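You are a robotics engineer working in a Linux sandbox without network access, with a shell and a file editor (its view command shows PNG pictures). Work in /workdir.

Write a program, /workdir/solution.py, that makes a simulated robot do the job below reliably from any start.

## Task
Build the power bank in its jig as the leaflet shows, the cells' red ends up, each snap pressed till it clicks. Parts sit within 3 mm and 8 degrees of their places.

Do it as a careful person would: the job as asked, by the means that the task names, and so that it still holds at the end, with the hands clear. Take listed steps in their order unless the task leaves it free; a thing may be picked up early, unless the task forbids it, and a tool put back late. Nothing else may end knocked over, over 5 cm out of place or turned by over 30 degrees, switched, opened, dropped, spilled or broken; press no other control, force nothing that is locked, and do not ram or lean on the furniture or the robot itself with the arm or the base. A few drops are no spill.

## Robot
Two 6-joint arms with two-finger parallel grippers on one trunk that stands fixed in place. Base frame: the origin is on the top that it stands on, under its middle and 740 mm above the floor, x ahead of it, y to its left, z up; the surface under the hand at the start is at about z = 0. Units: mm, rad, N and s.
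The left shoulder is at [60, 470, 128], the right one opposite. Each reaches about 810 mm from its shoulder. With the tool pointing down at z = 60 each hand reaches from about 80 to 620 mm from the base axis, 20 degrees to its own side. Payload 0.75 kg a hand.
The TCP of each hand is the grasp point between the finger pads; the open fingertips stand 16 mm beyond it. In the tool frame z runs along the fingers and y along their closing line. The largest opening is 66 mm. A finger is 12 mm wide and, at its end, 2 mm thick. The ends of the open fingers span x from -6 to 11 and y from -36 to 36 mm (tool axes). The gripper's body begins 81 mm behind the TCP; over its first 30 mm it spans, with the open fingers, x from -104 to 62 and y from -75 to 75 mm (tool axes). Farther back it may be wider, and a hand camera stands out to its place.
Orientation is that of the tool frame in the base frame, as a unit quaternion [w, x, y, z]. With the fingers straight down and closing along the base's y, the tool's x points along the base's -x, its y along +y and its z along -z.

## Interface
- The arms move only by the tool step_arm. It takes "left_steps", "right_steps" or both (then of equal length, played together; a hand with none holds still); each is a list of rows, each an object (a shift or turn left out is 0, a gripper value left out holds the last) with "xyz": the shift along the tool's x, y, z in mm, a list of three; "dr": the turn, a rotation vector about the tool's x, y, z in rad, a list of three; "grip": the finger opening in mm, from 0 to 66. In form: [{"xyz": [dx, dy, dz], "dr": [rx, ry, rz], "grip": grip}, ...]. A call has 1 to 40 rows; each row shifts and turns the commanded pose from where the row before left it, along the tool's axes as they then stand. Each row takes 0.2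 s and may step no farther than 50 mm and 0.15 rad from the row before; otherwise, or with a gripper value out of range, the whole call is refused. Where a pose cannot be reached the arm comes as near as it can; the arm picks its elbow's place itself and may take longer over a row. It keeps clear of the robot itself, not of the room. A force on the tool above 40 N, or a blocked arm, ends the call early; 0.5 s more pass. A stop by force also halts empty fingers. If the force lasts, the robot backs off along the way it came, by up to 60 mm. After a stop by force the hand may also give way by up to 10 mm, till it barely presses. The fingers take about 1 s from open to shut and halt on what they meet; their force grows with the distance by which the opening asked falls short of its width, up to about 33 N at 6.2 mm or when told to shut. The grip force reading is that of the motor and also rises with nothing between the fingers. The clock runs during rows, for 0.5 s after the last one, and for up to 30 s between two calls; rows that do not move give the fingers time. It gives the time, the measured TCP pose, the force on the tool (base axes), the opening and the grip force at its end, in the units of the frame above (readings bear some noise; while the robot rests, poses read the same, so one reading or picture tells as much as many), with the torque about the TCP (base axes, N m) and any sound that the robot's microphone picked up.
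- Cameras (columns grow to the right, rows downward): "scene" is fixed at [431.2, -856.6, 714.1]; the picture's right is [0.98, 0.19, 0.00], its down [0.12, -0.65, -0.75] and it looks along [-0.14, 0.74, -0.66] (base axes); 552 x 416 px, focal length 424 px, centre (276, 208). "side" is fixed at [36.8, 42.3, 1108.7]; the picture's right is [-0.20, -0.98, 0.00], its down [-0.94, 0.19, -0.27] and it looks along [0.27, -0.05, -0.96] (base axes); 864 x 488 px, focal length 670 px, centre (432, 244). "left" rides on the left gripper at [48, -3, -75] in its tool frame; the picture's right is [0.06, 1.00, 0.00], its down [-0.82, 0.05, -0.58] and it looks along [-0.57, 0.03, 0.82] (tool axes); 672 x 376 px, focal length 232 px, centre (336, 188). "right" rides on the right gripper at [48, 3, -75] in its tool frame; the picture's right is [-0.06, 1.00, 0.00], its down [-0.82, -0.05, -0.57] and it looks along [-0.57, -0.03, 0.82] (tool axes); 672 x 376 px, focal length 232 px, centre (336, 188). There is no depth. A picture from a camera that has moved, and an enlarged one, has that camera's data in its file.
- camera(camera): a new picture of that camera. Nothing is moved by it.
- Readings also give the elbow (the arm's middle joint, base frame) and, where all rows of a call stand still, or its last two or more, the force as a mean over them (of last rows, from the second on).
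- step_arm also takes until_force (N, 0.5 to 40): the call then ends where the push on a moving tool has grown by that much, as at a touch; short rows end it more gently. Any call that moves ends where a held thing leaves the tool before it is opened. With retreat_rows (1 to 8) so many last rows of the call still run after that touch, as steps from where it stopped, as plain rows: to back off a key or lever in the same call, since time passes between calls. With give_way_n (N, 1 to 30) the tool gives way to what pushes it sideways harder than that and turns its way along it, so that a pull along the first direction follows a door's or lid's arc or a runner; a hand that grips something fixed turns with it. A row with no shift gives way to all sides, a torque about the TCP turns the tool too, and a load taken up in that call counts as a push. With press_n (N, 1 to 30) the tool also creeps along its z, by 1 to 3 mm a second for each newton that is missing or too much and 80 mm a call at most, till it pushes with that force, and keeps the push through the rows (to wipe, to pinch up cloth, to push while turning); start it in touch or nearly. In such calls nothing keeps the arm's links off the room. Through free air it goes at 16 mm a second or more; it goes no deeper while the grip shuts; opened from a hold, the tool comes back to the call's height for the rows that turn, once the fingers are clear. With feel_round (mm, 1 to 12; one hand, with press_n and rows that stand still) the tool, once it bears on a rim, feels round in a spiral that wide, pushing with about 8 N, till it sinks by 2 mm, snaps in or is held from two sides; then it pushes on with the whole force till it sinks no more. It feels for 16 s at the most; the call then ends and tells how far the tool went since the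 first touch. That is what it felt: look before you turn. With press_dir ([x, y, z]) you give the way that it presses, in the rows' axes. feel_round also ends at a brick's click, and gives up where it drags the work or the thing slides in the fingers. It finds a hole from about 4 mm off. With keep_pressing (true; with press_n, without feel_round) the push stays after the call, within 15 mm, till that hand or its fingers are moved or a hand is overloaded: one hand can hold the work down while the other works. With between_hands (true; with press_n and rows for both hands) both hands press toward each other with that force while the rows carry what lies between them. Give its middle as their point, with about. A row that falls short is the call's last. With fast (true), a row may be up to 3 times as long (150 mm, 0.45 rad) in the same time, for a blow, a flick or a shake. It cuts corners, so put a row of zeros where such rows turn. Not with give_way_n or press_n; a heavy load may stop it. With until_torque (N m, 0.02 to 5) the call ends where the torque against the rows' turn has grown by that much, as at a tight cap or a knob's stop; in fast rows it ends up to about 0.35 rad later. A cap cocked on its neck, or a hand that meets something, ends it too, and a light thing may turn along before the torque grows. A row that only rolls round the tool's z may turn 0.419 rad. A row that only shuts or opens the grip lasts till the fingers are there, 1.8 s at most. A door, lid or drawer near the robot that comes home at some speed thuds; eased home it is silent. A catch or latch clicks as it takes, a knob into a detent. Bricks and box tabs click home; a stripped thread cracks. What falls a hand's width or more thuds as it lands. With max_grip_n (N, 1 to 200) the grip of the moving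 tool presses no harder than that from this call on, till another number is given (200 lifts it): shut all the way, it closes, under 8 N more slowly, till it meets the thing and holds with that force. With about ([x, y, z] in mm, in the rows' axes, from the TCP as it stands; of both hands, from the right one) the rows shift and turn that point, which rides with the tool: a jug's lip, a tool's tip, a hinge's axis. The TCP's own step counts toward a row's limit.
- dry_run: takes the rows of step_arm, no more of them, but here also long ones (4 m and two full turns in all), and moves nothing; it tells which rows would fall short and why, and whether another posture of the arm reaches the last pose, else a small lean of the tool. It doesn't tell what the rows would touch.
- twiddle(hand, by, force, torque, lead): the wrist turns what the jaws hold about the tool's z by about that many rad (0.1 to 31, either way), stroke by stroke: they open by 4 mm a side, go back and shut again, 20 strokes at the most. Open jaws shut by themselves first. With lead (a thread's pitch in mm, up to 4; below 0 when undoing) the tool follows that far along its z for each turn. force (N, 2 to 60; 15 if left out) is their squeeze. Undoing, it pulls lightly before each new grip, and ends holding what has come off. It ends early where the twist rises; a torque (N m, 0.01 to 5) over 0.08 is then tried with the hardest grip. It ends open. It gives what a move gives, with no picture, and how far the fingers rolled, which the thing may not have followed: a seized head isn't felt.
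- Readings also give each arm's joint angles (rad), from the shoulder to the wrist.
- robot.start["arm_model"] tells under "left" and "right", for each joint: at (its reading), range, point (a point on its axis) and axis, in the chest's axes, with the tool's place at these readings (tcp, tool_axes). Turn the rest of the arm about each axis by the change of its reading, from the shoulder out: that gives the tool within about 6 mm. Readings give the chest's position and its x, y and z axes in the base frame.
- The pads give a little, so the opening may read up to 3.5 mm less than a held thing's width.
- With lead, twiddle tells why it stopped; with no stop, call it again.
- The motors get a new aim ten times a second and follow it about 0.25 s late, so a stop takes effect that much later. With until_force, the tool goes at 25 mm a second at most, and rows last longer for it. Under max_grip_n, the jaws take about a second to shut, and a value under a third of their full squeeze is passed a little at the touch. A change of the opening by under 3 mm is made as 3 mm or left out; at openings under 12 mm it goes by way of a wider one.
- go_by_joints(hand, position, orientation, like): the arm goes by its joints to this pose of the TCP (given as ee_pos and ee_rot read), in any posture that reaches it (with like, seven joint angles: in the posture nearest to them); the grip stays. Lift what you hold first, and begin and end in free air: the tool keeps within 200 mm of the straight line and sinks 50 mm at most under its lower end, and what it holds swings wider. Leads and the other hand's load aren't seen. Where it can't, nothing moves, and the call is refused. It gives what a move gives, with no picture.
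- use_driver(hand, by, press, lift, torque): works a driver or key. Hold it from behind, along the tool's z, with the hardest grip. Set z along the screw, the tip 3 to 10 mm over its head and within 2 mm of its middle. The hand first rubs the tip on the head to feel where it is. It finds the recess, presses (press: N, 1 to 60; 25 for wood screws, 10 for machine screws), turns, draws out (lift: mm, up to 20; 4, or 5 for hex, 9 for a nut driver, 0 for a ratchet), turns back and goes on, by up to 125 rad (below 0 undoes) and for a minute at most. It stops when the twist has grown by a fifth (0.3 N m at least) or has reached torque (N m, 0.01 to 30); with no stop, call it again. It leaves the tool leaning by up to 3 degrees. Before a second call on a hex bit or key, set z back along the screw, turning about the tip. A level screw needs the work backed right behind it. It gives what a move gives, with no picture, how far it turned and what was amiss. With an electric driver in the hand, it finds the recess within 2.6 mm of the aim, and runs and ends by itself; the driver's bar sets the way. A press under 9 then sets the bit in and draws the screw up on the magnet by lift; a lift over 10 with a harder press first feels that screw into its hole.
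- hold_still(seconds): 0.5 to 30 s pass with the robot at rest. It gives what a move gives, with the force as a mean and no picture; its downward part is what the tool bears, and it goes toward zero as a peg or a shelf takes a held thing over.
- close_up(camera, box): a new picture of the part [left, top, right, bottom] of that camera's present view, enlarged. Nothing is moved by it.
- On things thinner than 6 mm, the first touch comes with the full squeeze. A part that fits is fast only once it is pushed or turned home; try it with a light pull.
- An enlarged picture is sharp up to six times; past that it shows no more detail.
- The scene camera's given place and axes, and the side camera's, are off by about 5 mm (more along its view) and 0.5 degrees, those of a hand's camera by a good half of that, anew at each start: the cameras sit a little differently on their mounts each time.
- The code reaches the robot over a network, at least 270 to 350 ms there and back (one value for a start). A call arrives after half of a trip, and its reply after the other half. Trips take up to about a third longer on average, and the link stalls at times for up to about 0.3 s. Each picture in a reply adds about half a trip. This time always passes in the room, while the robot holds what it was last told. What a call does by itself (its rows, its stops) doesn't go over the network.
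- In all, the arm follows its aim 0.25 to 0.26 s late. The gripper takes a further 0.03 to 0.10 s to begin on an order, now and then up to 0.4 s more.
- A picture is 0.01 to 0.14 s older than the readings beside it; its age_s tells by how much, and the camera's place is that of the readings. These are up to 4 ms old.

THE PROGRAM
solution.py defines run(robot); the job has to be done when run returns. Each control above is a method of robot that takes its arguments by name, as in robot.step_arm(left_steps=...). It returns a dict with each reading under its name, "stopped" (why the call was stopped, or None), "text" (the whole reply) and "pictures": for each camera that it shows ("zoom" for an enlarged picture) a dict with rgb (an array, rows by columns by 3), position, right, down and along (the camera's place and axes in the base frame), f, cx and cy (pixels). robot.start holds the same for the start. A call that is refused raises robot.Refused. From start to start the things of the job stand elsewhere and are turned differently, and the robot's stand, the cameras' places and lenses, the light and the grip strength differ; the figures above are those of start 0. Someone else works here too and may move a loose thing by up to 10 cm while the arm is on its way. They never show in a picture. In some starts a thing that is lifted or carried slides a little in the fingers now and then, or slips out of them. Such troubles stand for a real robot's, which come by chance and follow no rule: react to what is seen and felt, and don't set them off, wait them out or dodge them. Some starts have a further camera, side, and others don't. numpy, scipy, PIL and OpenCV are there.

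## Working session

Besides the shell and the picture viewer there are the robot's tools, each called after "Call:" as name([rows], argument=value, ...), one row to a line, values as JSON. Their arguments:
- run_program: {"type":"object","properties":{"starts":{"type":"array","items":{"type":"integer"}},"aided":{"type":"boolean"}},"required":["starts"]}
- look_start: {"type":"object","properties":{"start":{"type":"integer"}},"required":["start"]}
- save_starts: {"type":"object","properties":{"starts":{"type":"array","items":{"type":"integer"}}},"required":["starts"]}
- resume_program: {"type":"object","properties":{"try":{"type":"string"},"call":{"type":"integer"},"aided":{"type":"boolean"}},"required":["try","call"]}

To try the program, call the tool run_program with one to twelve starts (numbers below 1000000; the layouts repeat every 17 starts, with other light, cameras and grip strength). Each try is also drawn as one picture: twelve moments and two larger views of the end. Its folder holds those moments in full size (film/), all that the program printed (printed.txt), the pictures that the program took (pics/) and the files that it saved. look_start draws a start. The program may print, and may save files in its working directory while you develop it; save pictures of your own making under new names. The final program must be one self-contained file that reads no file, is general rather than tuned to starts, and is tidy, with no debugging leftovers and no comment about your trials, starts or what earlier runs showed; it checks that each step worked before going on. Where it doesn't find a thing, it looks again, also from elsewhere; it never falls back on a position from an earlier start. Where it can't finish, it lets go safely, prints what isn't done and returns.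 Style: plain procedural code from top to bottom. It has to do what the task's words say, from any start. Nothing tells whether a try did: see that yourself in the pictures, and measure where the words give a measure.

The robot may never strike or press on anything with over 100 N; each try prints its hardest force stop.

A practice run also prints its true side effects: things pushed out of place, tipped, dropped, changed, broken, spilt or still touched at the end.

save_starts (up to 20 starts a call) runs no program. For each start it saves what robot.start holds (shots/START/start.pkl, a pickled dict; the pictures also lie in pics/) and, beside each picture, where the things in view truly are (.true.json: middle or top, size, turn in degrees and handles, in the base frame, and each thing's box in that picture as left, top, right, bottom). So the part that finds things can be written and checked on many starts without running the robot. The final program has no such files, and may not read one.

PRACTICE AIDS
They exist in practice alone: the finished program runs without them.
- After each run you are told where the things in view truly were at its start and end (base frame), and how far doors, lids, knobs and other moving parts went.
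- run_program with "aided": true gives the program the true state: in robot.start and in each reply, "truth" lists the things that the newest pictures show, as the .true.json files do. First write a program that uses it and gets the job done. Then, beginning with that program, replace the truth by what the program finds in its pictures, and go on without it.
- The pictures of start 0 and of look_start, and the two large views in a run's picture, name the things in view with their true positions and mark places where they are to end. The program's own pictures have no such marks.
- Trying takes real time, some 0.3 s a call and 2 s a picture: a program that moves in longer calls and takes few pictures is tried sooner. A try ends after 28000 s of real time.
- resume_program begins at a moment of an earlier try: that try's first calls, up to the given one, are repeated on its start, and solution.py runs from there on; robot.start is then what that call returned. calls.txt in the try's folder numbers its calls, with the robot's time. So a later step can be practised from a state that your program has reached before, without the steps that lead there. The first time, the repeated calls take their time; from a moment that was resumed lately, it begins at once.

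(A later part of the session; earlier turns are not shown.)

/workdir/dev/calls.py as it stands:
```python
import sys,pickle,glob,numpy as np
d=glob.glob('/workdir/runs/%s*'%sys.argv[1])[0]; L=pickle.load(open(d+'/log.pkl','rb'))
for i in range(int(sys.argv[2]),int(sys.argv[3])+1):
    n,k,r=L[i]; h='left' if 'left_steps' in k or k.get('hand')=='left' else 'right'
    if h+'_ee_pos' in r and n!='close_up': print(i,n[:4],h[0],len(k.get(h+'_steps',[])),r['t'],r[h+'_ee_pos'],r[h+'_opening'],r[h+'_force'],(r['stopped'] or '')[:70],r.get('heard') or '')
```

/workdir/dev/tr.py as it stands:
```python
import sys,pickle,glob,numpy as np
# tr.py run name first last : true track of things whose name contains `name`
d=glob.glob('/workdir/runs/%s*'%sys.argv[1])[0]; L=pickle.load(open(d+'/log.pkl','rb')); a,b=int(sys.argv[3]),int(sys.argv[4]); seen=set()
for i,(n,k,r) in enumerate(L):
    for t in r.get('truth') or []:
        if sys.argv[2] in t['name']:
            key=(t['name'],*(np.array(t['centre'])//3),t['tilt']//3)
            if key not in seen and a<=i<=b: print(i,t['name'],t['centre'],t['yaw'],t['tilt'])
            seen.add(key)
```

Call:
run_program(starts=[51,52,53,54,55,56,57,58,59,60,61,63], aided=true)

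```text
start 51: the program ran to its end; ended at 1093 s after 618 calls; force stops 0; side effects: none; picture: runs/025_start51/film.png
truly, at the start (base frame, mm): round cell middle [364.0, 40.0, 33.0], turned 65.0 degrees; round cell middle [174.0, -39.0, 33.0], turned 133.0 degrees; round cell middle [113.0, -165.0, 33.0], turned 7.0 degrees; round cell middle [354.0, -38.0, 33.0], turned 136.0 degrees; round cell middle [336.0, 125.0, 33.0], turned -76.0 degrees; round cell middle [294.0, 343.0, 33.0], turned 125.0 degrees; round cell middle [552.0, 160.0, 33.0], turned -55.0 degrees; round cell middle [183.0, 5.0, 33.0], turned -178.0 degrees; lower cell spacer middle [423.0, 104.0, 13.0], turned 166.0 degrees; upper cell spacer middle [373.0, 265.0, 11.0], turned -130.0 degrees; contact plate middle [339.0, -266.0, 14.0], turned -84.0 degrees; charging circuit middle [476.0, -296.0, 8.0], turned 67.0 degrees; charge display middle [262.0, -243.0, 18.0], turned -84.0 degrees; torch emitter middle [267.0, -292.0, 18.0], turned -84.0 degrees; blue sleeve middle [511.0, -422.0, 28.0], turned 22.0 degrees; top cap middle [430.0, -49.0, 8.0], turned -85.0 degrees
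truly, at the end (base frame, mm): round cell middle [275.0, -68.0, 42.0], turned 21.0 degrees; round cell middle [253.0, -68.0, 42.0], turned 117.0 degrees; round cell middle [253.0, -90.0, 42.0], turned 15.0 degrees; round cell middle [254.0, -133.0, 42.0], turned 175.0 degrees; round cell middle [275.0, -111.0, 42.0], turned -101.0 degrees; round cell middle [275.0, -133.0, 42.0], turned 96.0 degrees; round cell middle [275.0, -90.0, 42.0], turned -95.0 degrees; round cell middle [253.0, -111.0, 42.0], turned -165.0 degrees; lower cell spacer middle [264.0, -101.0, 23.0], turned 90.0 degrees; upper cell spacer middle [264.0, -101.0, 74.0], turned -90.0 degrees; charging circuit middle [265.0, -101.0, 89.0], turned -90.0 degrees; charge display middle [272.0, -114.0, 89.0], turned -90.0 degrees; torch emitter middle [253.0, -120.0, 89.0], turned -40.0 degrees; blue sleeve middle [264.0, -101.0, 58.0], turned 90.0 degrees; top cap middle [264.0, -101.0, 102.0], turned -90.0 degrees; power knob middle [264.0, -137.0, 112.0], turned -25.0 degrees
ALL DONE
wall 1337 cpu 73

start 52: the program ran to its end; ended at 1175 s after 657 calls; force stops 0; side effects: none; picture: runs/025_start52/film.png
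truly, at the start (base frame, mm): round cell middle [127.0, 125.0, 33.0], turned -135.0 degrees; round cell middle [137.0, 181.0, 33.0], turned -147.0 degrees; round cell middle [336.0, 215.0, 33.0], turned -125.0 degrees; round cell middle [336.0, -88.0, 33.0], turned -24.0 degrees; round cell middle [461.0, 52.0, 33.0], turned -91.0 degrees; round cell middle [354.0, 25.0, 33.0], turned 5.0 degrees; round cell middle [485.0, -33.0, 33.0], turned -51.0 degrees; round cell middle [436.0, -35.0, 33.0], turned 117.0 degrees; lower cell spacer middle [351.0, 343.0, 13.0], turned 6.0 degrees; upper cell spacer middle [432.0, 180.0, 11.0], turned 141.0 degrees; contact plate middle [310.0, -294.0, 14.0], turned -89.0 degrees; charging circuit middle [343.0, -156.0, 11.0], turned 20.0 degrees; charge display middle [236.0, -264.0, 18.0], turned -89.0 degrees; torch emitter middle [237.0, -314.0, 18.0], turned -89.0 degrees; blue sleeve middle [418.0, -258.0, 28.0], turned -174.0 degrees; top cap middle [141.0, -114.0, 8.0], turned -59.0 degrees
truly, at the end (base frame, mm): round cell middle [254.0, -133.0, 42.0], turned -115.0 degrees; round cell middle [276.0, -90.0, 42.0], turned -144.0 degrees; round cell middle [276.0, -111.0, 42.0], turned -158.0 degrees; round cell middle [254.0, -68.0, 42.0], turned -18.0 degrees; round cell middle [276.0, -133.0, 42.0], turned -106.0 degrees; round cell middle [254.0, -111.0, 42.0], turned 46.0 degrees; round cell middle [276.0, -68.0, 42.0], turned 58.0 degrees; round cell middle [254.0, -90.0, 42.0], turned 169.0 degrees; lower cell spacer middle [265.0, -100.0, 23.0], turned -90.0 degrees; upper cell spacer middle [265.0, -101.0, 74.0], turned 90.0 degrees; contact plate middle [266.0, -101.0, 80.0], turned -90.0 degrees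; charging circuit middle [266.0, -101.0, 89.0], turned -90.0 degrees; charge display middle [273.0, -114.0, 89.0], turned -90.0 degrees; torch emitter middle [254.0, -120.0, 89.0], turned -27.0 degrees; blue sleeve middle [265.0, -101.0, 58.0], turned 90.0 degrees; top cap middle [265.0, -101.0, 102.0], turned -90.0 degrees
ALL DONE
wall 1449 cpu 79

start 53: the program ran to its end; ended at 1184 s after 657 calls; force stops 0; side effects: none; picture: runs/025_start53/film.png
truly, at the start (base frame, mm): round cell middle [244.0, 45.0, 33.0], turned -40.0 degrees; round cell middle [407.0, 110.0, 33.0], turned 161.0 degrees; round cell middle [189.0, 157.0, 33.0], turned 120.0 degrees; round cell middle [230.0, -46.0, 9.0], turned 91.0 degrees; round cell middle [423.0, 41.0, 33.0], turned -30.0 degrees; round cell middle [391.0, -55.0, 33.0], turned 5.0 degrees; round cell middle [512.0, 23.0, 33.0], turned 2.0 degrees; round cell middle [396.0, 239.0, 33.0], turned -127.0 degrees; lower cell spacer middle [483.0, -61.0, 13.0], turned -164.0 degrees; upper cell spacer middle [385.0, 413.0, 11.0], turned 125.0 degrees; contact plate middle [287.0, -161.0, 14.0], turned -58.0 degrees; charging circuit middle [255.0, -331.0, 14.0], turned -38.0 degrees; charge display middle [208.0, -173.0, 18.0], turned -58.0 degrees; torch emitter middle [234.0, -216.0, 18.0], turned -58.0 degrees; blue sleeve middle [546.0, -258.0, 28.0], turned -65.0 degrees; top cap middle [350.0, -262.0, 14.0], turned -58.0 degrees
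truly, at the end (base frame, mm): round cell middle [304.0, -33.0, 42.0], turned -31.0 degrees; round cell middle [326.0, 31.0, 42.0], turned -153.0 degrees; round cell middle [304.0, 10.0, 42.0], turned 90.0 degrees; round cell middle [325.0, -33.0, 42.0], turned -12.0 degrees; round cell middle [326.0, 10.0, 42.0], turned -10.0 degrees; round cell middle [304.0, -12.0, 42.0], turned 34.0 degrees; round cell middle [326.0, -11.0, 42.0], turned -10.0 degrees; round cell middle [304.0, 32.0, 42.0], turned -148.0 degrees; lower cell spacer middle [315.0, -1.0, 23.0], turned -90.0 degrees; upper cell spacer middle [315.0, -1.0, 74.0], turned 90.0 degrees; contact plate middle [314.0, -1.0, 80.0], turned -90.0 degrees; charging circuit middle [314.0, -1.0, 89.0], turned -89.0 degrees; charge display middle [321.0, -13.0, 91.0], turned -89.0 degrees; torch emitter middle [302.0, -20.0, 90.0], turned -56.0 degrees; blue sleeve middle [546.0, -258.0, 28.0], turned -65.0 degrees; top cap middle [350.0, -262.0, 14.0], turned -58.0 degrees
FAILED no way to move the sleeve
wall 1413 cpu 118

start 54: the program ran to its end; ended at 1363 s after 761 calls; force stops 0; side effects: none; picture: runs/025_start54/film.png
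truly, at the start (base frame, mm): round cell middle [74.0, -43.0, 33.0], turned -25.0 degrees; round cell middle [285.0, 246.0, 33.0], turned -76.0 degrees; round cell middle [343.0, 215.0, 33.0], turned 156.0 degrees; round cell middle [410.0, 284.0, 33.0], turned -147.0 degrees; round cell middle [342.0, 146.0, 33.0], turned -58.0 degrees; round cell middle [75.0, 280.0, 33.0], turned -18.0 degrees; round cell middle [86.0, 150.0, 33.0], turned 118.0 degrees; round cell middle [107.0, -123.0, 33.0], turned 145.0 degrees; lower cell spacer middle [325.0, -37.0, 13.0], turned 105.0 degrees; upper cell spacer middle [300.0, 371.0, 11.0], turned 117.0 degrees; contact plate middle [266.0, -216.0, 14.0], turned -90.0 degrees; charging circuit middle [125.0, -200.0, 8.0], turned 29.0 degrees; charge display middle [192.0, -184.0, 18.0], turned -90.0 degrees; torch emitter middle [192.0, -234.0, 18.0], turned -90.0 degrees; blue sleeve middle [413.0, -410.0, 28.0], turned 31.0 degrees; top cap middle [361.0, -160.0, 8.0], turned -101.0 degrees
truly, at the end (base frame, mm): round cell middle [204.0, -39.0, 42.0], turned 54.0 degrees; round cell middle [204.0, -82.0, 42.0], turned -121.0 degrees; round cell middle [225.0, -82.0, 42.0], turned 124.0 degrees; round cell middle [225.0, -17.0, 42.0], turned -146.0 degrees; round cell middle [225.0, -60.0, 42.0], turned -78.0 degrees; round cell middle [226.0, -39.0, 42.0], turned 12.0 degrees; round cell middle [204.0, -61.0, 42.0], turned 117.0 degrees; round cell middle [204.0, -18.0, 42.0], turned 124.0 degrees; lower cell spacer middle [214.0, -50.0, 23.0], turned 90.0 degrees; upper cell spacer middle [215.0, -50.0, 74.0], turned 90.0 degrees; contact plate middle [215.0, -49.0, 80.0], turned -90.0 degrees; charging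 circuit middle [215.0, -49.0, 89.0], turned -90.0 degrees; charge display middle [222.0, -62.0, 89.0], turned -91.0 degrees; torch emitter middle [203.0, -68.0, 89.0], turned -108.0 degrees; blue sleeve middle [215.0, -50.0, 58.0], turned 90.0 degrees; top cap middle [215.0, -50.0, 102.0], turned -90.0 degrees
ALL DONE
wall 1811 cpu 99

start 55: the program ran to its end; ended at 1367 s after 722 calls; force stops 1, the hardest at 42 N; side effects: none; picture: runs/025_start55/film.png
truly, at the start (base frame, mm): round cell middle [533.0, 248.0, 33.0], turned 94.0 degrees; round cell middle [535.0, 142.0, 33.0], turned 83.0 degrees; round cell middle [515.0, 49.0, 33.0], turned 69.0 degrees; round cell middle [227.0, 65.0, 33.0], turned -158.0 degrees; round cell middle [397.0, 401.0, 33.0], turned 155.0 degrees; round cell middle [469.0, 46.0, 33.0], turned -148.0 degrees; round cell middle [198.0, 415.0, 33.0], turned -167.0 degrees; round cell middle [168.0, 118.0, 33.0], turned -162.0 degrees; lower cell spacer middle [487.0, -46.0, 13.0], turned 72.0 degrees; upper cell spacer middle [456.0, 300.0, 11.0], turned -5.0 degrees; contact plate middle [352.0, -144.0, 14.0], turned -86.0 degrees; charging circuit middle [401.0, 53.0, 8.0], turned 100.0 degrees; charge display middle [276.0, -117.0, 18.0], turned -86.0 degrees; torch emitter middle [279.0, -167.0, 18.0], turned -86.0 degrees; blue sleeve middle [503.0, -224.0, 28.0], turned 6.0 degrees; top cap middle [188.0, -254.0, 8.0], turned -109.0 degrees
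truly, at the end (base frame, mm): round cell middle [293.0, 40.0, 42.0], turned 37.0 degrees; round cell middle [317.0, 61.0, 43.0], turned 80.0 degrees; round cell middle [317.0, 18.0, 43.0], turned 37.0 degrees; round cell middle [292.0, 83.0, 42.0], turned -142.0 degrees; round cell middle [293.0, 61.0, 42.0], turned 80.0 degrees; round cell middle [317.0, 39.0, 43.0], turned -154.0 degrees; round cell middle [317.0, 83.0, 43.0], turned -121.0 degrees; round cell middle [293.0, 18.0, 42.0], turned 170.0 degrees; lower cell spacer middle [311.0, 50.0, 32.0], turned 90.0 degrees; upper cell spacer middle [286.0, 51.0, 75.0], turned -90.0 degrees; contact plate middle [283.0, 50.0, 80.0], turned -90.0 degrees; charging circuit middle [278.0, 50.0, 87.0], turned -89.0 degrees; charge display middle [276.0, -117.0, 18.0], turned -86.0 degrees; torch emitter middle [268.0, 31.0, 82.0], turned -111.0 degrees; blue sleeve middle [503.0, -224.0, 28.0], turned 6.0 degrees; top cap middle [188.0, -254.0, 8.0], turned -109.0 degrees
FAILED no way to move the torch emitter
wall 1565 cpu 101

start 56: the program ran to its end; ended at 1332 s after 794 calls; force stops 2, the hardest at 42 N; side effects: none; picture: runs/025_start56/film.png
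truly, at the start (base frame, mm): round cell middle [131.0, 100.0, 33.0], turned 77.0 degrees; round cell middle [478.0, 208.0, 33.0], turned -104.0 degrees; round cell middle [355.0, 58.0, 33.0], turned -66.0 degrees; round cell middle [131.0, 237.0, 33.0], turned 117.0 degrees; round cell middle [487.0, 19.0, 33.0], turned -18.0 degrees; round cell middle [159.0, -65.0, 33.0], turned -160.0 degrees; round cell middle [199.0, 8.0, 33.0], turned 142.0 degrees; round cell middle [417.0, -1.0, 33.0], turned 174.0 degrees; lower cell spacer middle [457.0, 98.0, 13.0], turned 93.0 degrees; upper cell spacer middle [394.0, 342.0, 11.0], turned 102.0 degrees; contact plate middle [284.0, -223.0, 14.0], turned -116.0 degrees; charging circuit middle [115.0, -270.0, 8.0], turned -129.0 degrees; charge display middle [231.0, -163.0, 18.0], turned -116.0 degrees; torch emitter middle [209.0, -208.0, 18.0], turned -116.0 degrees; blue sleeve middle [442.0, -359.0, 28.0], turned 136.0 degrees; top cap middle [449.0, -126.0, 8.0], turned 34.0 degrees
truly, at the end (base frame, mm): round cell middle [304.0, -61.0, 42.0], turned 80.0 degrees; round cell middle [325.0, -40.0, 42.0], turned -155.0 degrees; round cell middle [326.0, -61.0, 42.0], turned -92.0 degrees; round cell middle [325.0, -18.0, 42.0], turned 120.0 degrees; round cell middle [326.0, -83.0, 42.0], turned 59.0 degrees; round cell middle [304.0, -18.0, 42.0], turned -173.0 degrees; round cell middle [304.0, -40.0, 42.0], turned 167.0 degrees; round cell middle [304.0, -83.0, 42.0], turned -149.0 degrees; lower cell spacer middle [315.0, -51.0, 23.0], turned 90.0 degrees; upper cell spacer middle [315.0, -51.0, 74.0], turned 90.0 degrees; contact plate middle [315.0, -51.0, 80.0], turned -91.0 degrees; charging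 circuit middle [315.0, -51.0, 89.0], turned -89.0 degrees; charge display middle [322.0, -64.0, 89.0], turned -87.0 degrees; torch emitter middle [303.0, -70.0, 89.0], turned -113.0 degrees; blue sleeve middle [314.0, -51.0, 58.0], turned 90.0 degrees; top cap middle [314.0, -51.0, 102.0], turned -90.0 degrees
ALL DONE
wall 1793 cpu 100

start 57: the program ran to its end; ended at 1215 s after 674 calls; force stops 0; side effects: none; picture: runs/025_start57/film.png
truly, at the start (base frame, mm): round cell middle [192.0, 27.0, 33.0], turned -38.0 degrees; round cell middle [391.0, -55.0, 33.0], turned 104.0 degrees; round cell middle [227.0, 151.0, 33.0], turned 27.0 degrees; round cell middle [123.0, 10.0, 33.0], turned 61.0 degrees; round cell middle [391.0, 72.0, 33.0], turned 80.0 degrees; round cell middle [223.0, -57.0, 33.0], turned 105.0 degrees; round cell middle [476.0, -55.0, 33.0], turned -179.0 degrees; round cell middle [231.0, -124.0, 33.0], turned -88.0 degrees; lower cell spacer middle [464.0, 61.0, 13.0], turned -78.0 degrees; upper cell spacer middle [497.0, 279.0, 11.0], turned -97.0 degrees; contact plate middle [274.0, -246.0, 14.0], turned -81.0 degrees; charging circuit middle [289.0, -379.0, 20.0], turned 124.0 degrees; charge display middle [196.0, -226.0, 18.0], turned -81.0 degrees; torch emitter middle [203.0, -276.0, 18.0], turned -81.0 degrees; blue sleeve middle [464.0, -347.0, 28.0], turned -110.0 degrees; top cap middle [430.0, -195.0, 8.0], turned -117.0 degrees
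truly, at the end (base frame, mm): round cell middle [303.0, -40.0, 42.0], turned -16.0 degrees; round cell middle [325.0, -18.0, 42.0], turned 70.0 degrees; round cell middle [325.0, -83.0, 42.0], turned 41.0 degrees; round cell middle [304.0, -83.0, 42.0], turned 72.0 degrees; round cell middle [325.0, -61.0, 42.0], turned 82.0 degrees; round cell middle [303.0, -62.0, 42.0], turned 118.0 degrees; round cell middle [325.0, -40.0, 42.0], turned -169.0 degrees; round cell middle [304.0, -18.0, 42.0], turned -93.0 degrees; lower cell spacer middle [314.0, -50.0, 23.0], turned -90.0 degrees; upper cell spacer middle [314.0, -51.0, 74.0], turned -90.0 degrees; contact plate middle [313.0, -51.0, 80.0], turned -90.0 degrees; charging circuit middle [313.0, -51.0, 89.0], turned -89.0 degrees; charge display middle [321.0, -64.0, 89.0], turned -89.0 degrees; torch emitter middle [302.0, -71.0, 89.0], turned -112.0 degrees; blue sleeve middle [314.0, -50.0, 58.0], turned 90.0 degrees; top cap middle [314.0, -50.0, 102.0], turned -90.0 degrees
ALL DONE
wall 1537 cpu 78

start 58: the program ran to its end; ended at 1461 s after 877 calls; force stops 2, the hardest at 42 N; side effects: none; picture: runs/025_start58/film.png
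truly, at the start (base frame, mm): round cell middle [127.0, -28.0, 33.0], turned -121.0 degrees; round cell middle [384.0, 223.0, 33.0], turned 32.0 degrees; round cell middle [344.0, 114.0, 33.0], turned -28.0 degrees; round cell middle [319.0, -1.0, 33.0], turned 102.0 degrees; round cell middle [133.0, 52.0, 33.0], turned -170.0 degrees; round cell middle [362.0, -51.0, 33.0], turned -128.0 degrees; round cell middle [314.0, 206.0, 33.0], turned -79.0 degrees; round cell middle [403.0, -15.0, 33.0], turned -174.0 degrees; lower cell spacer middle [80.0, 163.0, 13.0], turned -9.0 degrees; upper cell spacer middle [19.0, 317.0, 11.0], turned 92.0 degrees; contact plate middle [266.0, -216.0, 14.0], turned -90.0 degrees; charging circuit middle [373.0, -193.0, 8.0], turned -44.0 degrees; charge display middle [192.0, -184.0, 18.0], turned -90.0 degrees; torch emitter middle [192.0, -234.0, 18.0], turned -90.0 degrees; blue sleeve middle [429.0, -421.0, 28.0], turned -141.0 degrees; top cap middle [65.0, -302.0, 8.0], turned -34.0 degrees
truly, at the end (base frame, mm): round cell middle [204.0, -18.0, 42.0], turned -132.0 degrees; round cell middle [225.0, -18.0, 42.0], turned 32.0 degrees; round cell middle [225.0, -40.0, 42.0], turned -56.0 degrees; round cell middle [205.0, -82.0, 42.0], turned 129.0 degrees; round cell middle [204.0, -40.0, 42.0], turned -169.0 degrees; round cell middle [204.0, -61.0, 42.0], turned -95.0 degrees; round cell middle [226.0, -82.0, 42.0], turned -109.0 degrees; round cell middle [225.0, -61.0, 42.0], turned -166.0 degrees; lower cell spacer middle [215.0, -50.0, 23.0], turned -90.0 degrees; upper cell spacer middle [215.0, -50.0, 74.0], turned -89.0 degrees; contact plate middle [214.0, -50.0, 80.0], turned -89.0 degrees; charging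 circuit middle [214.0, -50.0, 89.0], turned -89.0 degrees; charge display middle [222.0, -63.0, 89.0], turned -87.0 degrees; blue sleeve middle [214.0, -50.0, 58.0], turned -90.0 degrees; top cap middle [214.0, -50.0, 102.0], turned -90.0 degrees; power knob middle [214.0, -86.0, 112.0], turned -91.0 degrees
ALL DONE
wall 2407 cpu 98

start 59: the program ran to its end; ended at 1377 s after 734 calls; force stops 0; side effects: none; picture: runs/025_start59/film.png
truly, at the start (base frame, mm): round cell middle [63.0, 92.0, 33.0], turned 79.0 degrees; round cell middle [157.0, -70.0, 33.0], turned 67.0 degrees; round cell middle [92.0, -24.0, 33.0], turned -12.0 degrees; round cell middle [367.0, -88.0, 33.0], turned -42.0 degrees; round cell middle [466.0, 108.0, 33.0], turned 28.0 degrees; round cell middle [387.0, 7.0, 33.0], turned -155.0 degrees; round cell middle [108.0, 238.0, 33.0], turned 170.0 degrees; round cell middle [399.0, 185.0, 33.0], turned 124.0 degrees; lower cell spacer middle [488.0, 324.0, 13.0], turned -18.0 degrees; upper cell spacer middle [392.0, 242.0, 11.0], turned 176.0 degrees; contact plate middle [299.0, -227.0, 14.0], turned -91.0 degrees; charging circuit middle [139.0, -193.0, 8.0], turned 48.0 degrees; charge display middle [225.0, -195.0, 18.0], turned -91.0 degrees; torch emitter middle [225.0, -245.0, 18.0], turned -91.0 degrees; blue sleeve middle [421.0, -204.0, 28.0], turned -151.0 degrees; top cap middle [387.0, -487.0, 8.0], turned 63.0 degrees
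truly, at the end (base frame, mm): round cell middle [254.0, -83.0, 42.0], turned 36.0 degrees; round cell middle [254.0, -41.0, 42.0], turned 82.0 degrees; round cell middle [254.0, -19.0, 42.0], turned -57.0 degrees; round cell middle [254.0, -62.0, 42.0], turned -5.0 degrees; round cell middle [276.0, -62.0, 42.0], turned -2.0 degrees; round cell middle [275.0, -19.0, 42.0], turned 171.0 degrees; round cell middle [275.0, -40.0, 42.0], turned -166.0 degrees; round cell middle [276.0, -83.0, 42.0], turned 87.0 degrees; lower cell spacer middle [265.0, -51.0, 23.0], turned -90.0 degrees; upper cell spacer middle [265.0, -51.0, 74.0], turned 90.0 degrees; contact plate middle [265.0, -52.0, 80.0], turned -90.0 degrees; charging circuit middle [265.0, -52.0, 89.0], turned -90.0 degrees; charge display middle [272.0, -65.0, 89.0], turned -90.0 degrees; blue sleeve middle [264.0, -51.0, 58.0], turned 90.0 degrees; top cap middle [264.0, -51.0, 102.0], turned -90.0 degrees; power knob middle [264.0, -87.0, 112.0], turned -120.0 degrees
ALL DONE
wall 1655 cpu 93

start 60: the program ran to its end; ended at 1547 s after 909 calls; force stops 0; side effects: none; picture: runs/025_start60/film.png
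truly, at the start (base frame, mm): round cell middle [149.0, 272.0, 33.0], turned -28.0 degrees; round cell middle [384.0, 64.0, 33.0], turned 59.0 degrees; round cell middle [297.0, 108.0, 9.0], turned 178.0 degrees; round cell middle [418.0, 166.0, 33.0], turned 156.0 degrees; round cell middle [280.0, 411.0, 33.0], turned -13.0 degrees; round cell middle [158.0, 137.0, 33.0], turned -64.0 degrees; round cell middle [360.0, 142.0, 33.0], turned 61.0 degrees; round cell middle [126.0, -25.0, 33.0], turned 138.0 degrees; lower cell spacer middle [450.0, -7.0, 13.0], turned 86.0 degrees; upper cell spacer middle [408.0, 256.0, 11.0], turned 128.0 degrees; contact plate middle [316.0, -166.0, 14.0], turned -90.0 degrees; charging circuit middle [407.0, -132.0, 8.0], turned -44.0 degrees; charge display middle [242.0, -134.0, 18.0], turned -90.0 degrees; torch emitter middle [242.0, -184.0, 18.0], turned -90.0 degrees; blue sleeve middle [435.0, -404.0, 28.0], turned -144.0 degrees; top cap middle [173.0, -311.0, 11.0], turned 146.0 degrees
truly, at the end (base frame, mm): round cell middle [254.0, -11.0, 42.0], turned -49.0 degrees; round cell middle [275.0, 10.0, 42.0], turned 39.0 degrees; round cell middle [275.0, -33.0, 42.0], turned -70.0 degrees; round cell middle [275.0, 32.0, 42.0], turned -146.0 degrees; round cell middle [254.0, 32.0, 42.0], turned -78.0 degrees; round cell middle [254.0, -33.0, 42.0], turned -93.0 degrees; round cell middle [275.0, -11.0, 42.0], turned 74.0 degrees; round cell middle [254.0, 10.0, 42.0], turned 130.0 degrees; lower cell spacer middle [264.0, -1.0, 23.0], turned 90.0 degrees; upper cell spacer middle [264.0, 0.0, 74.0], turned 90.0 degrees; contact plate middle [264.0, -1.0, 80.0], turned -90.0 degrees; charging circuit middle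 [264.0, -1.0, 89.0], turned -90.0 degrees; charge display middle [271.0, -14.0, 89.0], turned -90.0 degrees; torch emitter middle [252.0, -20.0, 89.0], turned -121.0 degrees; blue sleeve middle [264.0, 0.0, 58.0], turned 90.0 degrees; top cap middle [264.0, -1.0, 102.0], turned -90.0 degrees
ALL DONE
wall 2518 cpu 97

start 61: the program ran to its end; ended at 1570 s after 940 calls; force stops 0; side effects: none; picture: runs/025_start61/film.png
truly, at the start (base frame, mm): round cell middle [406.0, 206.0, 33.0], turned -15.0 degrees; round cell middle [472.0, -111.0, 33.0], turned 77.0 degrees; round cell middle [401.0, 386.0, 33.0], turned -58.0 degrees; round cell middle [396.0, 319.0, 33.0], turned -88.0 degrees; round cell middle [282.0, 71.0, 33.0], turned 102.0 degrees; round cell middle [397.0, 107.0, 33.0], turned -31.0 degrees; round cell middle [406.0, 40.0, 33.0], turned -85.0 degrees; round cell middle [213.0, 4.0, 33.0], turned 31.0 degrees; lower cell spacer middle [495.0, 16.0, 13.0], turned 33.0 degrees; upper cell spacer middle [508.0, 252.0, 11.0], turned -72.0 degrees; contact plate middle [375.0, -260.0, 14.0], turned -91.0 degrees; charging circuit middle [226.0, -161.0, 8.0], turned 123.0 degrees; charge display middle [301.0, -228.0, 18.0], turned -91.0 degrees; torch emitter middle [301.0, -278.0, 18.0], turned -91.0 degrees; blue sleeve middle [495.0, -244.0, 28.0], turned -5.0 degrees; top cap middle [88.0, -246.0, 8.0], turned -122.0 degrees
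truly, at the end (base frame, mm): round cell middle [325.0, -18.0, 42.0], turned -8.0 degrees; round cell middle [304.0, -40.0, 42.0], turned 123.0 degrees; round cell middle [325.0, -40.0, 42.0], turned -104.0 degrees; round cell middle [304.0, -61.0, 42.0], turned 115.0 degrees; round cell middle [325.0, -83.0, 42.0], turned -54.0 degrees; round cell middle [304.0, -83.0, 42.0], turned -67.0 degrees; round cell middle [304.0, -18.0, 42.0], turned 13.0 degrees; lower cell spacer middle [315.0, -51.0, 23.0], turned 90.0 degrees; upper cell spacer middle [314.0, -51.0, 74.0], turned -90.0 degrees; contact plate middle [315.0, -50.0, 80.0], turned -90.0 degrees; charging circuit middle [315.0, -50.0, 89.0], turned -89.0 degrees; charge display middle [322.0, -63.0, 89.0], turned -89.0 degrees; torch emitter middle [303.0, -69.0, 89.0], turned -31.0 degrees; blue sleeve middle [314.0, -51.0, 58.0], turned 90.0 degrees; top cap middle [314.0, -51.0, 102.0], turned -90.0 degrees; power knob middle [314.0, -87.0, 112.0], turned -90.0 degrees
ALL DONE
wall 2618 cpu 87

start 63: the program ran to its end; ended at 1173 s after 678 calls; force stops 1, the hardest at 40 N; side effects: none; picture: runs/025_start63/film.png
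truly, at the start (base frame, mm): round cell middle [190.0, 362.0, 33.0], turned -103.0 degrees; round cell middle [191.0, 143.0, 33.0], turned 18.0 degrees; round cell middle [178.0, -142.0, 33.0], turned 51.0 degrees; round cell middle [213.0, -72.0, 33.0], turned 121.0 degrees; round cell middle [482.0, -26.0, 33.0], turned -127.0 degrees; round cell middle [215.0, 104.0, 33.0], turned -155.0 degrees; round cell middle [403.0, -39.0, 33.0], turned 29.0 degrees; round cell middle [419.0, -116.0, 33.0], turned -126.0 degrees; lower cell spacer middle [401.0, 371.0, 13.0], turned 54.0 degrees; upper cell spacer middle [437.0, 145.0, 11.0], turned 160.0 degrees; contact plate middle [366.0, -216.0, 14.0], turned -90.0 degrees; charging circuit middle [197.0, -323.0, 8.0], turned -17.0 degrees; charge display middle [292.0, -184.0, 18.0], turned -90.0 degrees; torch emitter middle [292.0, -234.0, 18.0], turned -90.0 degrees; blue sleeve middle [328.0, -479.0, 28.0], turned -153.0 degrees; top cap middle [478.0, -331.0, 8.0], turned -13.0 degrees
truly, at the end (base frame, mm): round cell middle [325.0, -83.0, 42.0], turned 56.0 degrees; round cell middle [325.0, -40.0, 42.0], turned 34.0 degrees; round cell middle [304.0, -19.0, 42.0], turned 39.0 degrees; round cell middle [304.0, -40.0, 42.0], turned 142.0 degrees; round cell middle [326.0, -62.0, 42.0], turned -123.0 degrees; round cell middle [325.0, -19.0, 42.0], turned 136.0 degrees; round cell middle [304.0, -83.0, 42.0], turned 66.0 degrees; round cell middle [304.0, -62.0, 42.0], turned -76.0 degrees; lower cell spacer middle [315.0, -51.0, 23.0], turned -90.0 degrees; upper cell spacer middle [314.0, -51.0, 74.0], turned 90.0 degrees; contact plate middle [315.0, -52.0, 80.0], turned -90.0 degrees; charging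 circuit middle [315.0, -52.0, 89.0], turned -90.0 degrees; charge display middle [322.0, -65.0, 89.0], turned -90.0 degrees; torch emitter middle [303.0, -71.0, 89.0], turned -119.0 degrees; blue sleeve middle [314.0, -51.0, 58.0], turned 90.0 degrees; top cap middle [314.0, -51.0, 102.0], turned -90.0 degrees
ALL DONE
wall 1515 cpu 74
```

```bash
cd /workdir; cat > dev/sb.sh <<'E'
for d in /workdir/runs/$1_*; do echo "== ${d##*/} $(grep -c . $d/notes.txt)"; grep "SETBACK\|lies other\|gone\|Error" $d/notes.txt | sed 's/SETBACK //; s/the //g' | cut -c1-70 | awk '{k=$0; sub(/^[0-9]+ /,"",k); if(k!=p) printf "%s; ",$0; p=k}'; echo; done
E
bash dev/sb.sh 025; grep -h calibrated runs/025*/notes.txt | cut -c1-100 | head -8
```

```text
== 025_start51 348

== 025_start52 358

== 025_start53 346
502 no way to move sleeve; 
== 025_start54 416
337 upper spacer is not where it was; 361 upper spacer slipped out of hand; 590 sleeve is not to be made out in hand; 625 sleeve slipped out of hand; 
== 025_start55 348
382 upper spacer has slid to fingertips; 528 charging circuit is not in its place; 540 no way to move torch emitter; 586 gone charge display [483.4 -11.2  -0.6]; 594 no way to move torch emitter; 637 torch emitter is not where it was; 664 no way to move torch emitter; 687 torch emitter is not where it was; 717 no way to move torch emitter; 
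== 025_start56 440
308 cell slipped out of hand; 420 charging circuit is not where it was; 585 sleeve does not go home; 750 red knob does not go home; 
== 025_start57 375

== 025_start58 501
573 sleeve does not go in; 721 sleeve does not go home; 742 sleeve slipped out of hand; 776 right arm was stopped: True; 
== 025_start59 401
197 cell slipped out of hand; 487 torch emitter has slid to fingertips; 506 torch emitter is not to be seen in its seat; 525 torch emitter is not where it was; 679 top cap has slid to fingertips; 
== 025_start60 514
572 sleeve does not go in; 
== 025_start61 521
584 sleeve does not go in; 
== 025_start63 380

46 calibrated left 6 6 [-0.  -0.4  0.4  1.6  0.9 -0.5 -0.5  0.   0.   0.1 -0. ]
61 calibrated right 7 7 [ 2.1  0.6 -0.3 -4.5 -1.5 -2.9 -0.2  0.   0.3 -0.2 -0.1]
46 calibrated left 6 6 [-0.2  0.2 -0.   0.6 -0.8 -3.5 -0.5 -0.  -0.1  0.1 -0.3]
61 calibrated right 7 7 [-1.1 -0.2  0.1  1.6  0.  -0.3 -0.6 -0.1 -0.1 -0.   0. ]
48 calibrated left 7 7 [ 0.6 -0.2  0.5 -2.7 -1.1  1.7 -0.5 -0.1 -0.  -0.1 -0.2]
63 calibrated right 7 7 [-0.3 -0.1  0.1 -0.3  2.5  0.7 -0.5 -0.1  0.1  0.1 -0.1]
48 calibrated left 7 7 [ 0.   0.4 -0.6  0.  -1.2 -4.4 -0.2  0.2  0.  -0.2  0. ]
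63 calibrated right 7 7 [ 0.8  0.4 -0.4 -3.1 -0.6  2.5 -0.7  0.1  0.  -0.2 -0.4]
```

```bash
cd /workdir && d=$(ls -d runs/025_start55*); awk '$1>=455 && $1<=530' $d/notes.txt | cut -c1-135; python3 dev/tr.py 025_start55 lower 100 600;  python3 dev/calls.py 025_start55 515 528
```

```text
456 base 0.90 294.31 [-0.6  0.2 -0.6  0.2 -0.4 -0.3] [0.  0.2 0.3 0.  0.  0.1] #113
459 held charging circuit 0.78 308.51 [ 0.   0.   0.  -0.   0.1  0. ] 9.88 #114
460 base 0.87 326.17 [ 0.  -0.2 -0.2 -0.2 -0.   0. ] [-0.   0.1  0.2  0.1  0.  -0. ] #115
463 over [-0.2  0.3  3.2] [3.4, -3.7, 1.0]
464 sunk [-0.6  0.9 -0.1] [-2.6, 4.0, 0.3] None
467 held charging circuit 0.77 301.89 [ 0.   0.  -0.1 -0.1  0.   0. ] 9.84 #116
468 base 0.77 295.17 [ 0.  -0.2  0.1 -0.1  0.   0. ] [-0.1  0.  -0.   0.   0.   0.1] #117
468 over [ 0.1 -0.3  4. ] [6.6, -10.0, 0.6]
469 sunk [-0.1 -0.1 -1.2] [1.2, -2.0, 8.9] None
469 down [-0.1 -0.1  0.8] [1.2, -2.0, 8.9]
470   press 10 [316.7  46.8  81.7] [5.8, -6.5, 11.9] None None
471   press 16 [316.6  47.3  80.5] [2.3, -0.5, 14.3] snap None
472 pressed [-0.5  0.1 -0.4] 1
475 base 0.85 131.53 [-0.3  0.7 -0.4  0.1 -0.4 -0.1] [ 0.1  0.2 -0.1  0.   0.   0. ] #118
476 seated 0.87 [ 0.1  0.1  0.5 -0.6  0.1  0.1] #119
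477 === checkpoint step 12 call 477 t 877.00 cpu 64
477 plan torch emitter right 20.24 seat [20, 23] 1 65
481 sight torch emitter 0.80 0.90 [-1.1  1.  -0.   0.8  0.5  0.4] #120
481 flips [18.5  8.2]
483 sight torch emitter 0.78 0.90 [ 0.6 -0.6  0.8  0.1  0.2 -0.1] #121
485 gripped 10.50 12 [-0.1 -1.  -0.7] 33.80
487 held torch emitter 0.90 35.30 [-0.4 -0.2 -0.1 -0.1  0.1  0. ] 7.61 #122
487 plan torch emitter right 19.33 seat [23] 1 66
489 held torch emitter 0.80 36.81 [ 0.1 -0.  -0.2 -0.1  0.1  0. ] 7.84 #123
491 base 0.89 231.70 [-0.2  0.2  0.1  0.3 -0.7  0.1] [-0.2 -0.1  0.2 -0.   0.1  0. ] #124
494 held torch emitter 0.92 44.91 [ 0.   0.  -0.1 -0.1  0.   0. ] 7.98 #125
495 base 0.63 249.75 [ 0.2  0.   0.1  0.  -0.1 -0.2] [-0.2 -0.1  0.1 -0.   0.1  0.2] #126
497 over [-0.3  0.7  4.9] [-0.3, 0.3, -1.7]
498 sunk [-0.2 -1.1 -1.3] [-2.3, -5.9, 0.6] None
501 held torch emitter 0.92 43.82 [ 0.   0.  -0.  -0.1  0.   0. ] 8.03 #127
502 base 0.77 305.96 [ 0.  -0.4  0.7 -0.  -0.1 -0.1] [-0.2 -0.1  0.  -0.   0.1 -0.1] #128
507 over [ 0.5 -0.   4.9] [1.2, 0.7, -0.4]
508 sunk [ 0.2 -0.1 -2.5] [-2.8, -3.7, 2.3] None
508 down [ 0.2 -0.1 -0.5] [-2.8, -3.7, 2.3]
508 pressed [ 0.2 -0.1 -0.5] 0
511 base 0.88 179.81 [ 0.2  0.4 -1.6 -0.1 -0.3 -0.5] [-0.  -0.1 -0.  -0.   0.1 -0.1] #129
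512 seated 0.89 [-0.7  0.2  0.7 -0.1  1.7  0.1] #130
515 sight torch emitter 0.70 0.92 [-2.2 -0.5 -0.3  0.4 -0.1  0. ] #131
518 touch [0.2 0.7 1.2] [-3.4, -4.7, 4.9]
519   press 12 [302.8  25.7  95.2] [1.9, 6.1, 13.7] None None
520   press 20 [300.3  22.1  95. ] [2.1, 5.4, 18.8] None None
521   press 27 [295.9  19.7  94.7] [0.4, 3.1, 22.9] None None
522   press 33 [289.3  20.1  94.4] [-2.1, 5.9, 29.8] None None
523   press 38 [278.6  21.   92.2] [-0.6, 0.4, 2.1] snap stopped in row 3 (right hand): the force on the tool passed its limit at 42 N 
528 base 0.15 44.90 [-0.3 -0.4 -0.3  0.2 -0.   0.1] [ 0.7 -0.7  0.   0.   0.   0.5] #132
528 SETBACK the charging circuit is not in its place
101 lower cell spacer [315.0, 50.0, 37.0] 90.0 0
103 lower cell spacer [314.0, 50.0, 28.0] 90.0 1
104 lower cell spacer [316.0, 51.0, 23.0] 90.0 0
106 lower cell spacer [315.0, 50.0, 24.0] 90.0 0
134 lower cell spacer [316.0, 50.0, 23.0] 90.0 0
187 lower cell spacer [314.0, 51.0, 23.0] 90.0 0
508 lower cell spacer [314.0, 50.0, 23.0] 90.0 0
521 lower cell spacer [314.0, 49.0, 25.0] 90.0 3
522 lower cell spacer [313.0, 49.0, 28.0] 90.0 9
523 lower cell spacer [312.0, 49.0, 32.0] 91.0 16
526 lower cell spacer [312.0, 50.0, 30.0] 90.0 18
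529 lower cell spacer [312.0, 50.0, 31.0] 90.0 21
530 lower cell spacer [311.0, 50.0, 32.0] 90.0 26
531 lower cell spacer [311.0, 50.0, 32.0] 90.0 27
516 step r 2 948.2 [304.4, 24.1, 137.0] 0.0 [-1.0, -0.3, 0.4]  
517 step r 5 950.1 [303.7, 26.9, 116.4] 0.0 [1.1, 1.5, 4.1]  
518 step r 5 952.0 [303.5, 27.5, 113.4] 0.0 [-3.4, -4.7, 4.9]  
519 step r 3 953.5 [301.8, 25.0, 112.1] 0.0 [1.9, 6.1, 13.7]  
520 step r 3 954.9 [299.4, 21.6, 111.9] 0.0 [2.1, 5.4, 18.8]  
521 step r 3 956.4 [295.2, 19.5, 111.7] 0.0 [0.4, 3.1, 22.9]  
522 step r 3 957.9 [288.8, 20.0, 111.4] 0.0 [-2.1, 5.9, 29.8]  
523 step r 3 959.3 [278.4, 21.0, 109.3] 0.0 [-0.6, 0.4, 2.1] stopped in row 3 (right hand): the force on the tool passed its limit  snap
524 go_b r 0 960.4 [278.4, 21.1, 109.2] 0.0 [-1.8, -0.9, 3.7]  
525 step r 2 961.7 [277.6, 21.4, 110.3] 0.0 [-1.4, -5.2, -2.9]  
526 step r 6 963.7 [277.5, 21.6, 146.2] 0.0 [0.7, 0.9, -3.7]  
527 step r 2 965.8 [277.4, 21.8, 148.6] 66.0 [0.8, 0.4, -2.9]  
```

```bash
cd /workdir && d=$(ls -d runs/025_start53*); awk '$1>=425 && $1<=503' $d/notes.txt | grep -v "sight\|flips" | cut -c1-135
```

```text
429 touch [-0.8  0.3  0.4] [-3.0, -5.1, 5.5]
430   press 12 [309.2 -10.2  85.3] [1.0, 5.4, 11.8] None None
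431   press 20 [309.8 -12.4  85.4] [3.4, 10.7, 19.9] None None
432   press 27 [309.8 -13.1  84.9] [3.4, 12.5, 26.0] snap None
436 base 0.84 150.14 [-0.3 -1.5 -0.1  0.2  0.  -0.2] [-0.6 -0.6  0.1  0.1 -0.1 -0.2] #110
437 seated 0.93 [ 0.2 -0.1  0.2  0.1 -0.1  1.2] #111
438 === checkpoint step 12 call 438 t 783.70 cpu 63
438 plan torch emitter right 19.16 seat [12, 11] 1 64
445 gripped 10.50 12 [-0.4 -0.4 -1.4] 33.40
447 held torch emitter 0.86 30.66 [-0.2 -0.1  0.3 -0.   0.1 -0. ] 8.79 #114
447 plan torch emitter right 19.07 seat [11] 1 64
449 held torch emitter 0.86 40.42 [ 0.4  0.1  0.2 -0.1  0.1  0. ] 8.52 #115
451 base 0.77 169.63 [-0.6 -0.6 -0.   0.3 -0.1  0.1] [-0.3 -1.5  0.2  0.1 -0.   0.7] #116
454 held torch emitter 0.90 46.88 [ 0.1 -0.  -0.2 -0.1  0.1  0. ] 8.27 #117
455 base 0.62 199.60 [ 0.4  1.4  0.4  0.6 -0.2 -0.5] [-0.3 -0.7  0.4  0.  -0.   0.7] #118
459 over [0.5 0.4 5.1] [0.1, -1.5, -1.2]
460 sunk [ 0.6  0.2 -2. ] [-0.6, -2.9, 3.7] None
460 down [ 0.6  0.2 -0. ] [-0.6, -2.9, 3.7]
460 pressed [ 0.6  0.2 -0. ] 0
463 base 0.85 225.54 [ 0.5  0.9 -0.9  0.3  0.  -0.8] [-0.1 -0.1 -0.1 -0.1  0.   1.1] #119
464 seated 0.91 [-0.5  0.2  0.7  0.8  0.5  0.4] #120
470 touch [ 0.4 -0.   0.8] [-0.7, 0.1, 7.0]
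471   press 12 [296.  -24.6  95. ] [2.4, 5.7, 10.5] snap None
475 base 0.88 360.95 [-0.4 -1.1 -0.9  0.2 -0.4  0.2] [-0.2 -1.   1.   0.1  0.   0.9] #122
476 seated 0.87 [-0.1  0.1 -0.7  0.2  1.2 -0. ] #123
477 === checkpoint step 13 call 477 t 846.80 cpu 67
477 plan charge display right 20.84 seat [9, 11] 1 68
484 gripped 22.80 24 [-0.2 -0.4 -1.3] 32.20
486 held charge display 0.84 111.43 [ 0.3 -0.  -0.4 -0.1 -0.2  0. ] 9.35 #126
486 plan charge display right 20.91 seat [11] 0 68
488 held charge display 0.87 132.53 [-0.1 -0.   0.1 -0.1 -0.2 -0. ] 9.71 #127
490 base 0.88 329.91 [-0.6 -2.2  0.   0.1 -0.4  0.2] [-0.3 -0.2  0.4 -0.  -0.   1.2] #128
493 held charge display 0.92 143.32 [ 0.  -0.  -0.  -0.  -0.1 -0. ] 9.64 #129
494 base 0.81 526.65 [ 0.4  0.1 -0.   0.  -0.3 -0.3] [-0.1 -0.   0.   0.   0.   0.1] #130
494 over [0.4 0.4 5.4] [5.9, 11.0, 1.1]
495 sunk [ 0.3  0.5 -1.2] [-1.9, -1.9, 5.9] None
495 down [0.3 0.5 0.8] [-1.9, -1.9, 5.9]
496   press 10 [312.5 -16.5  84.2] [2.1, 1.2, 7.2] snap None
497 pressed [-1.9  1.5  1.1] 1
500 base 0.84 291.17 [-0.4  1.5  0.1 -0.1  0.  -0.2] [-0.1  0.1  0.   0.1  0.1  0. ] #131
501 seated 0.98 [ 0.1 -0.2  0.7 -0.8 -0.2 -0.1] #132
502 === checkpoint step 14 call 502 t 882.10 cpu 69
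502 SETBACK no way to move the sleeve
```

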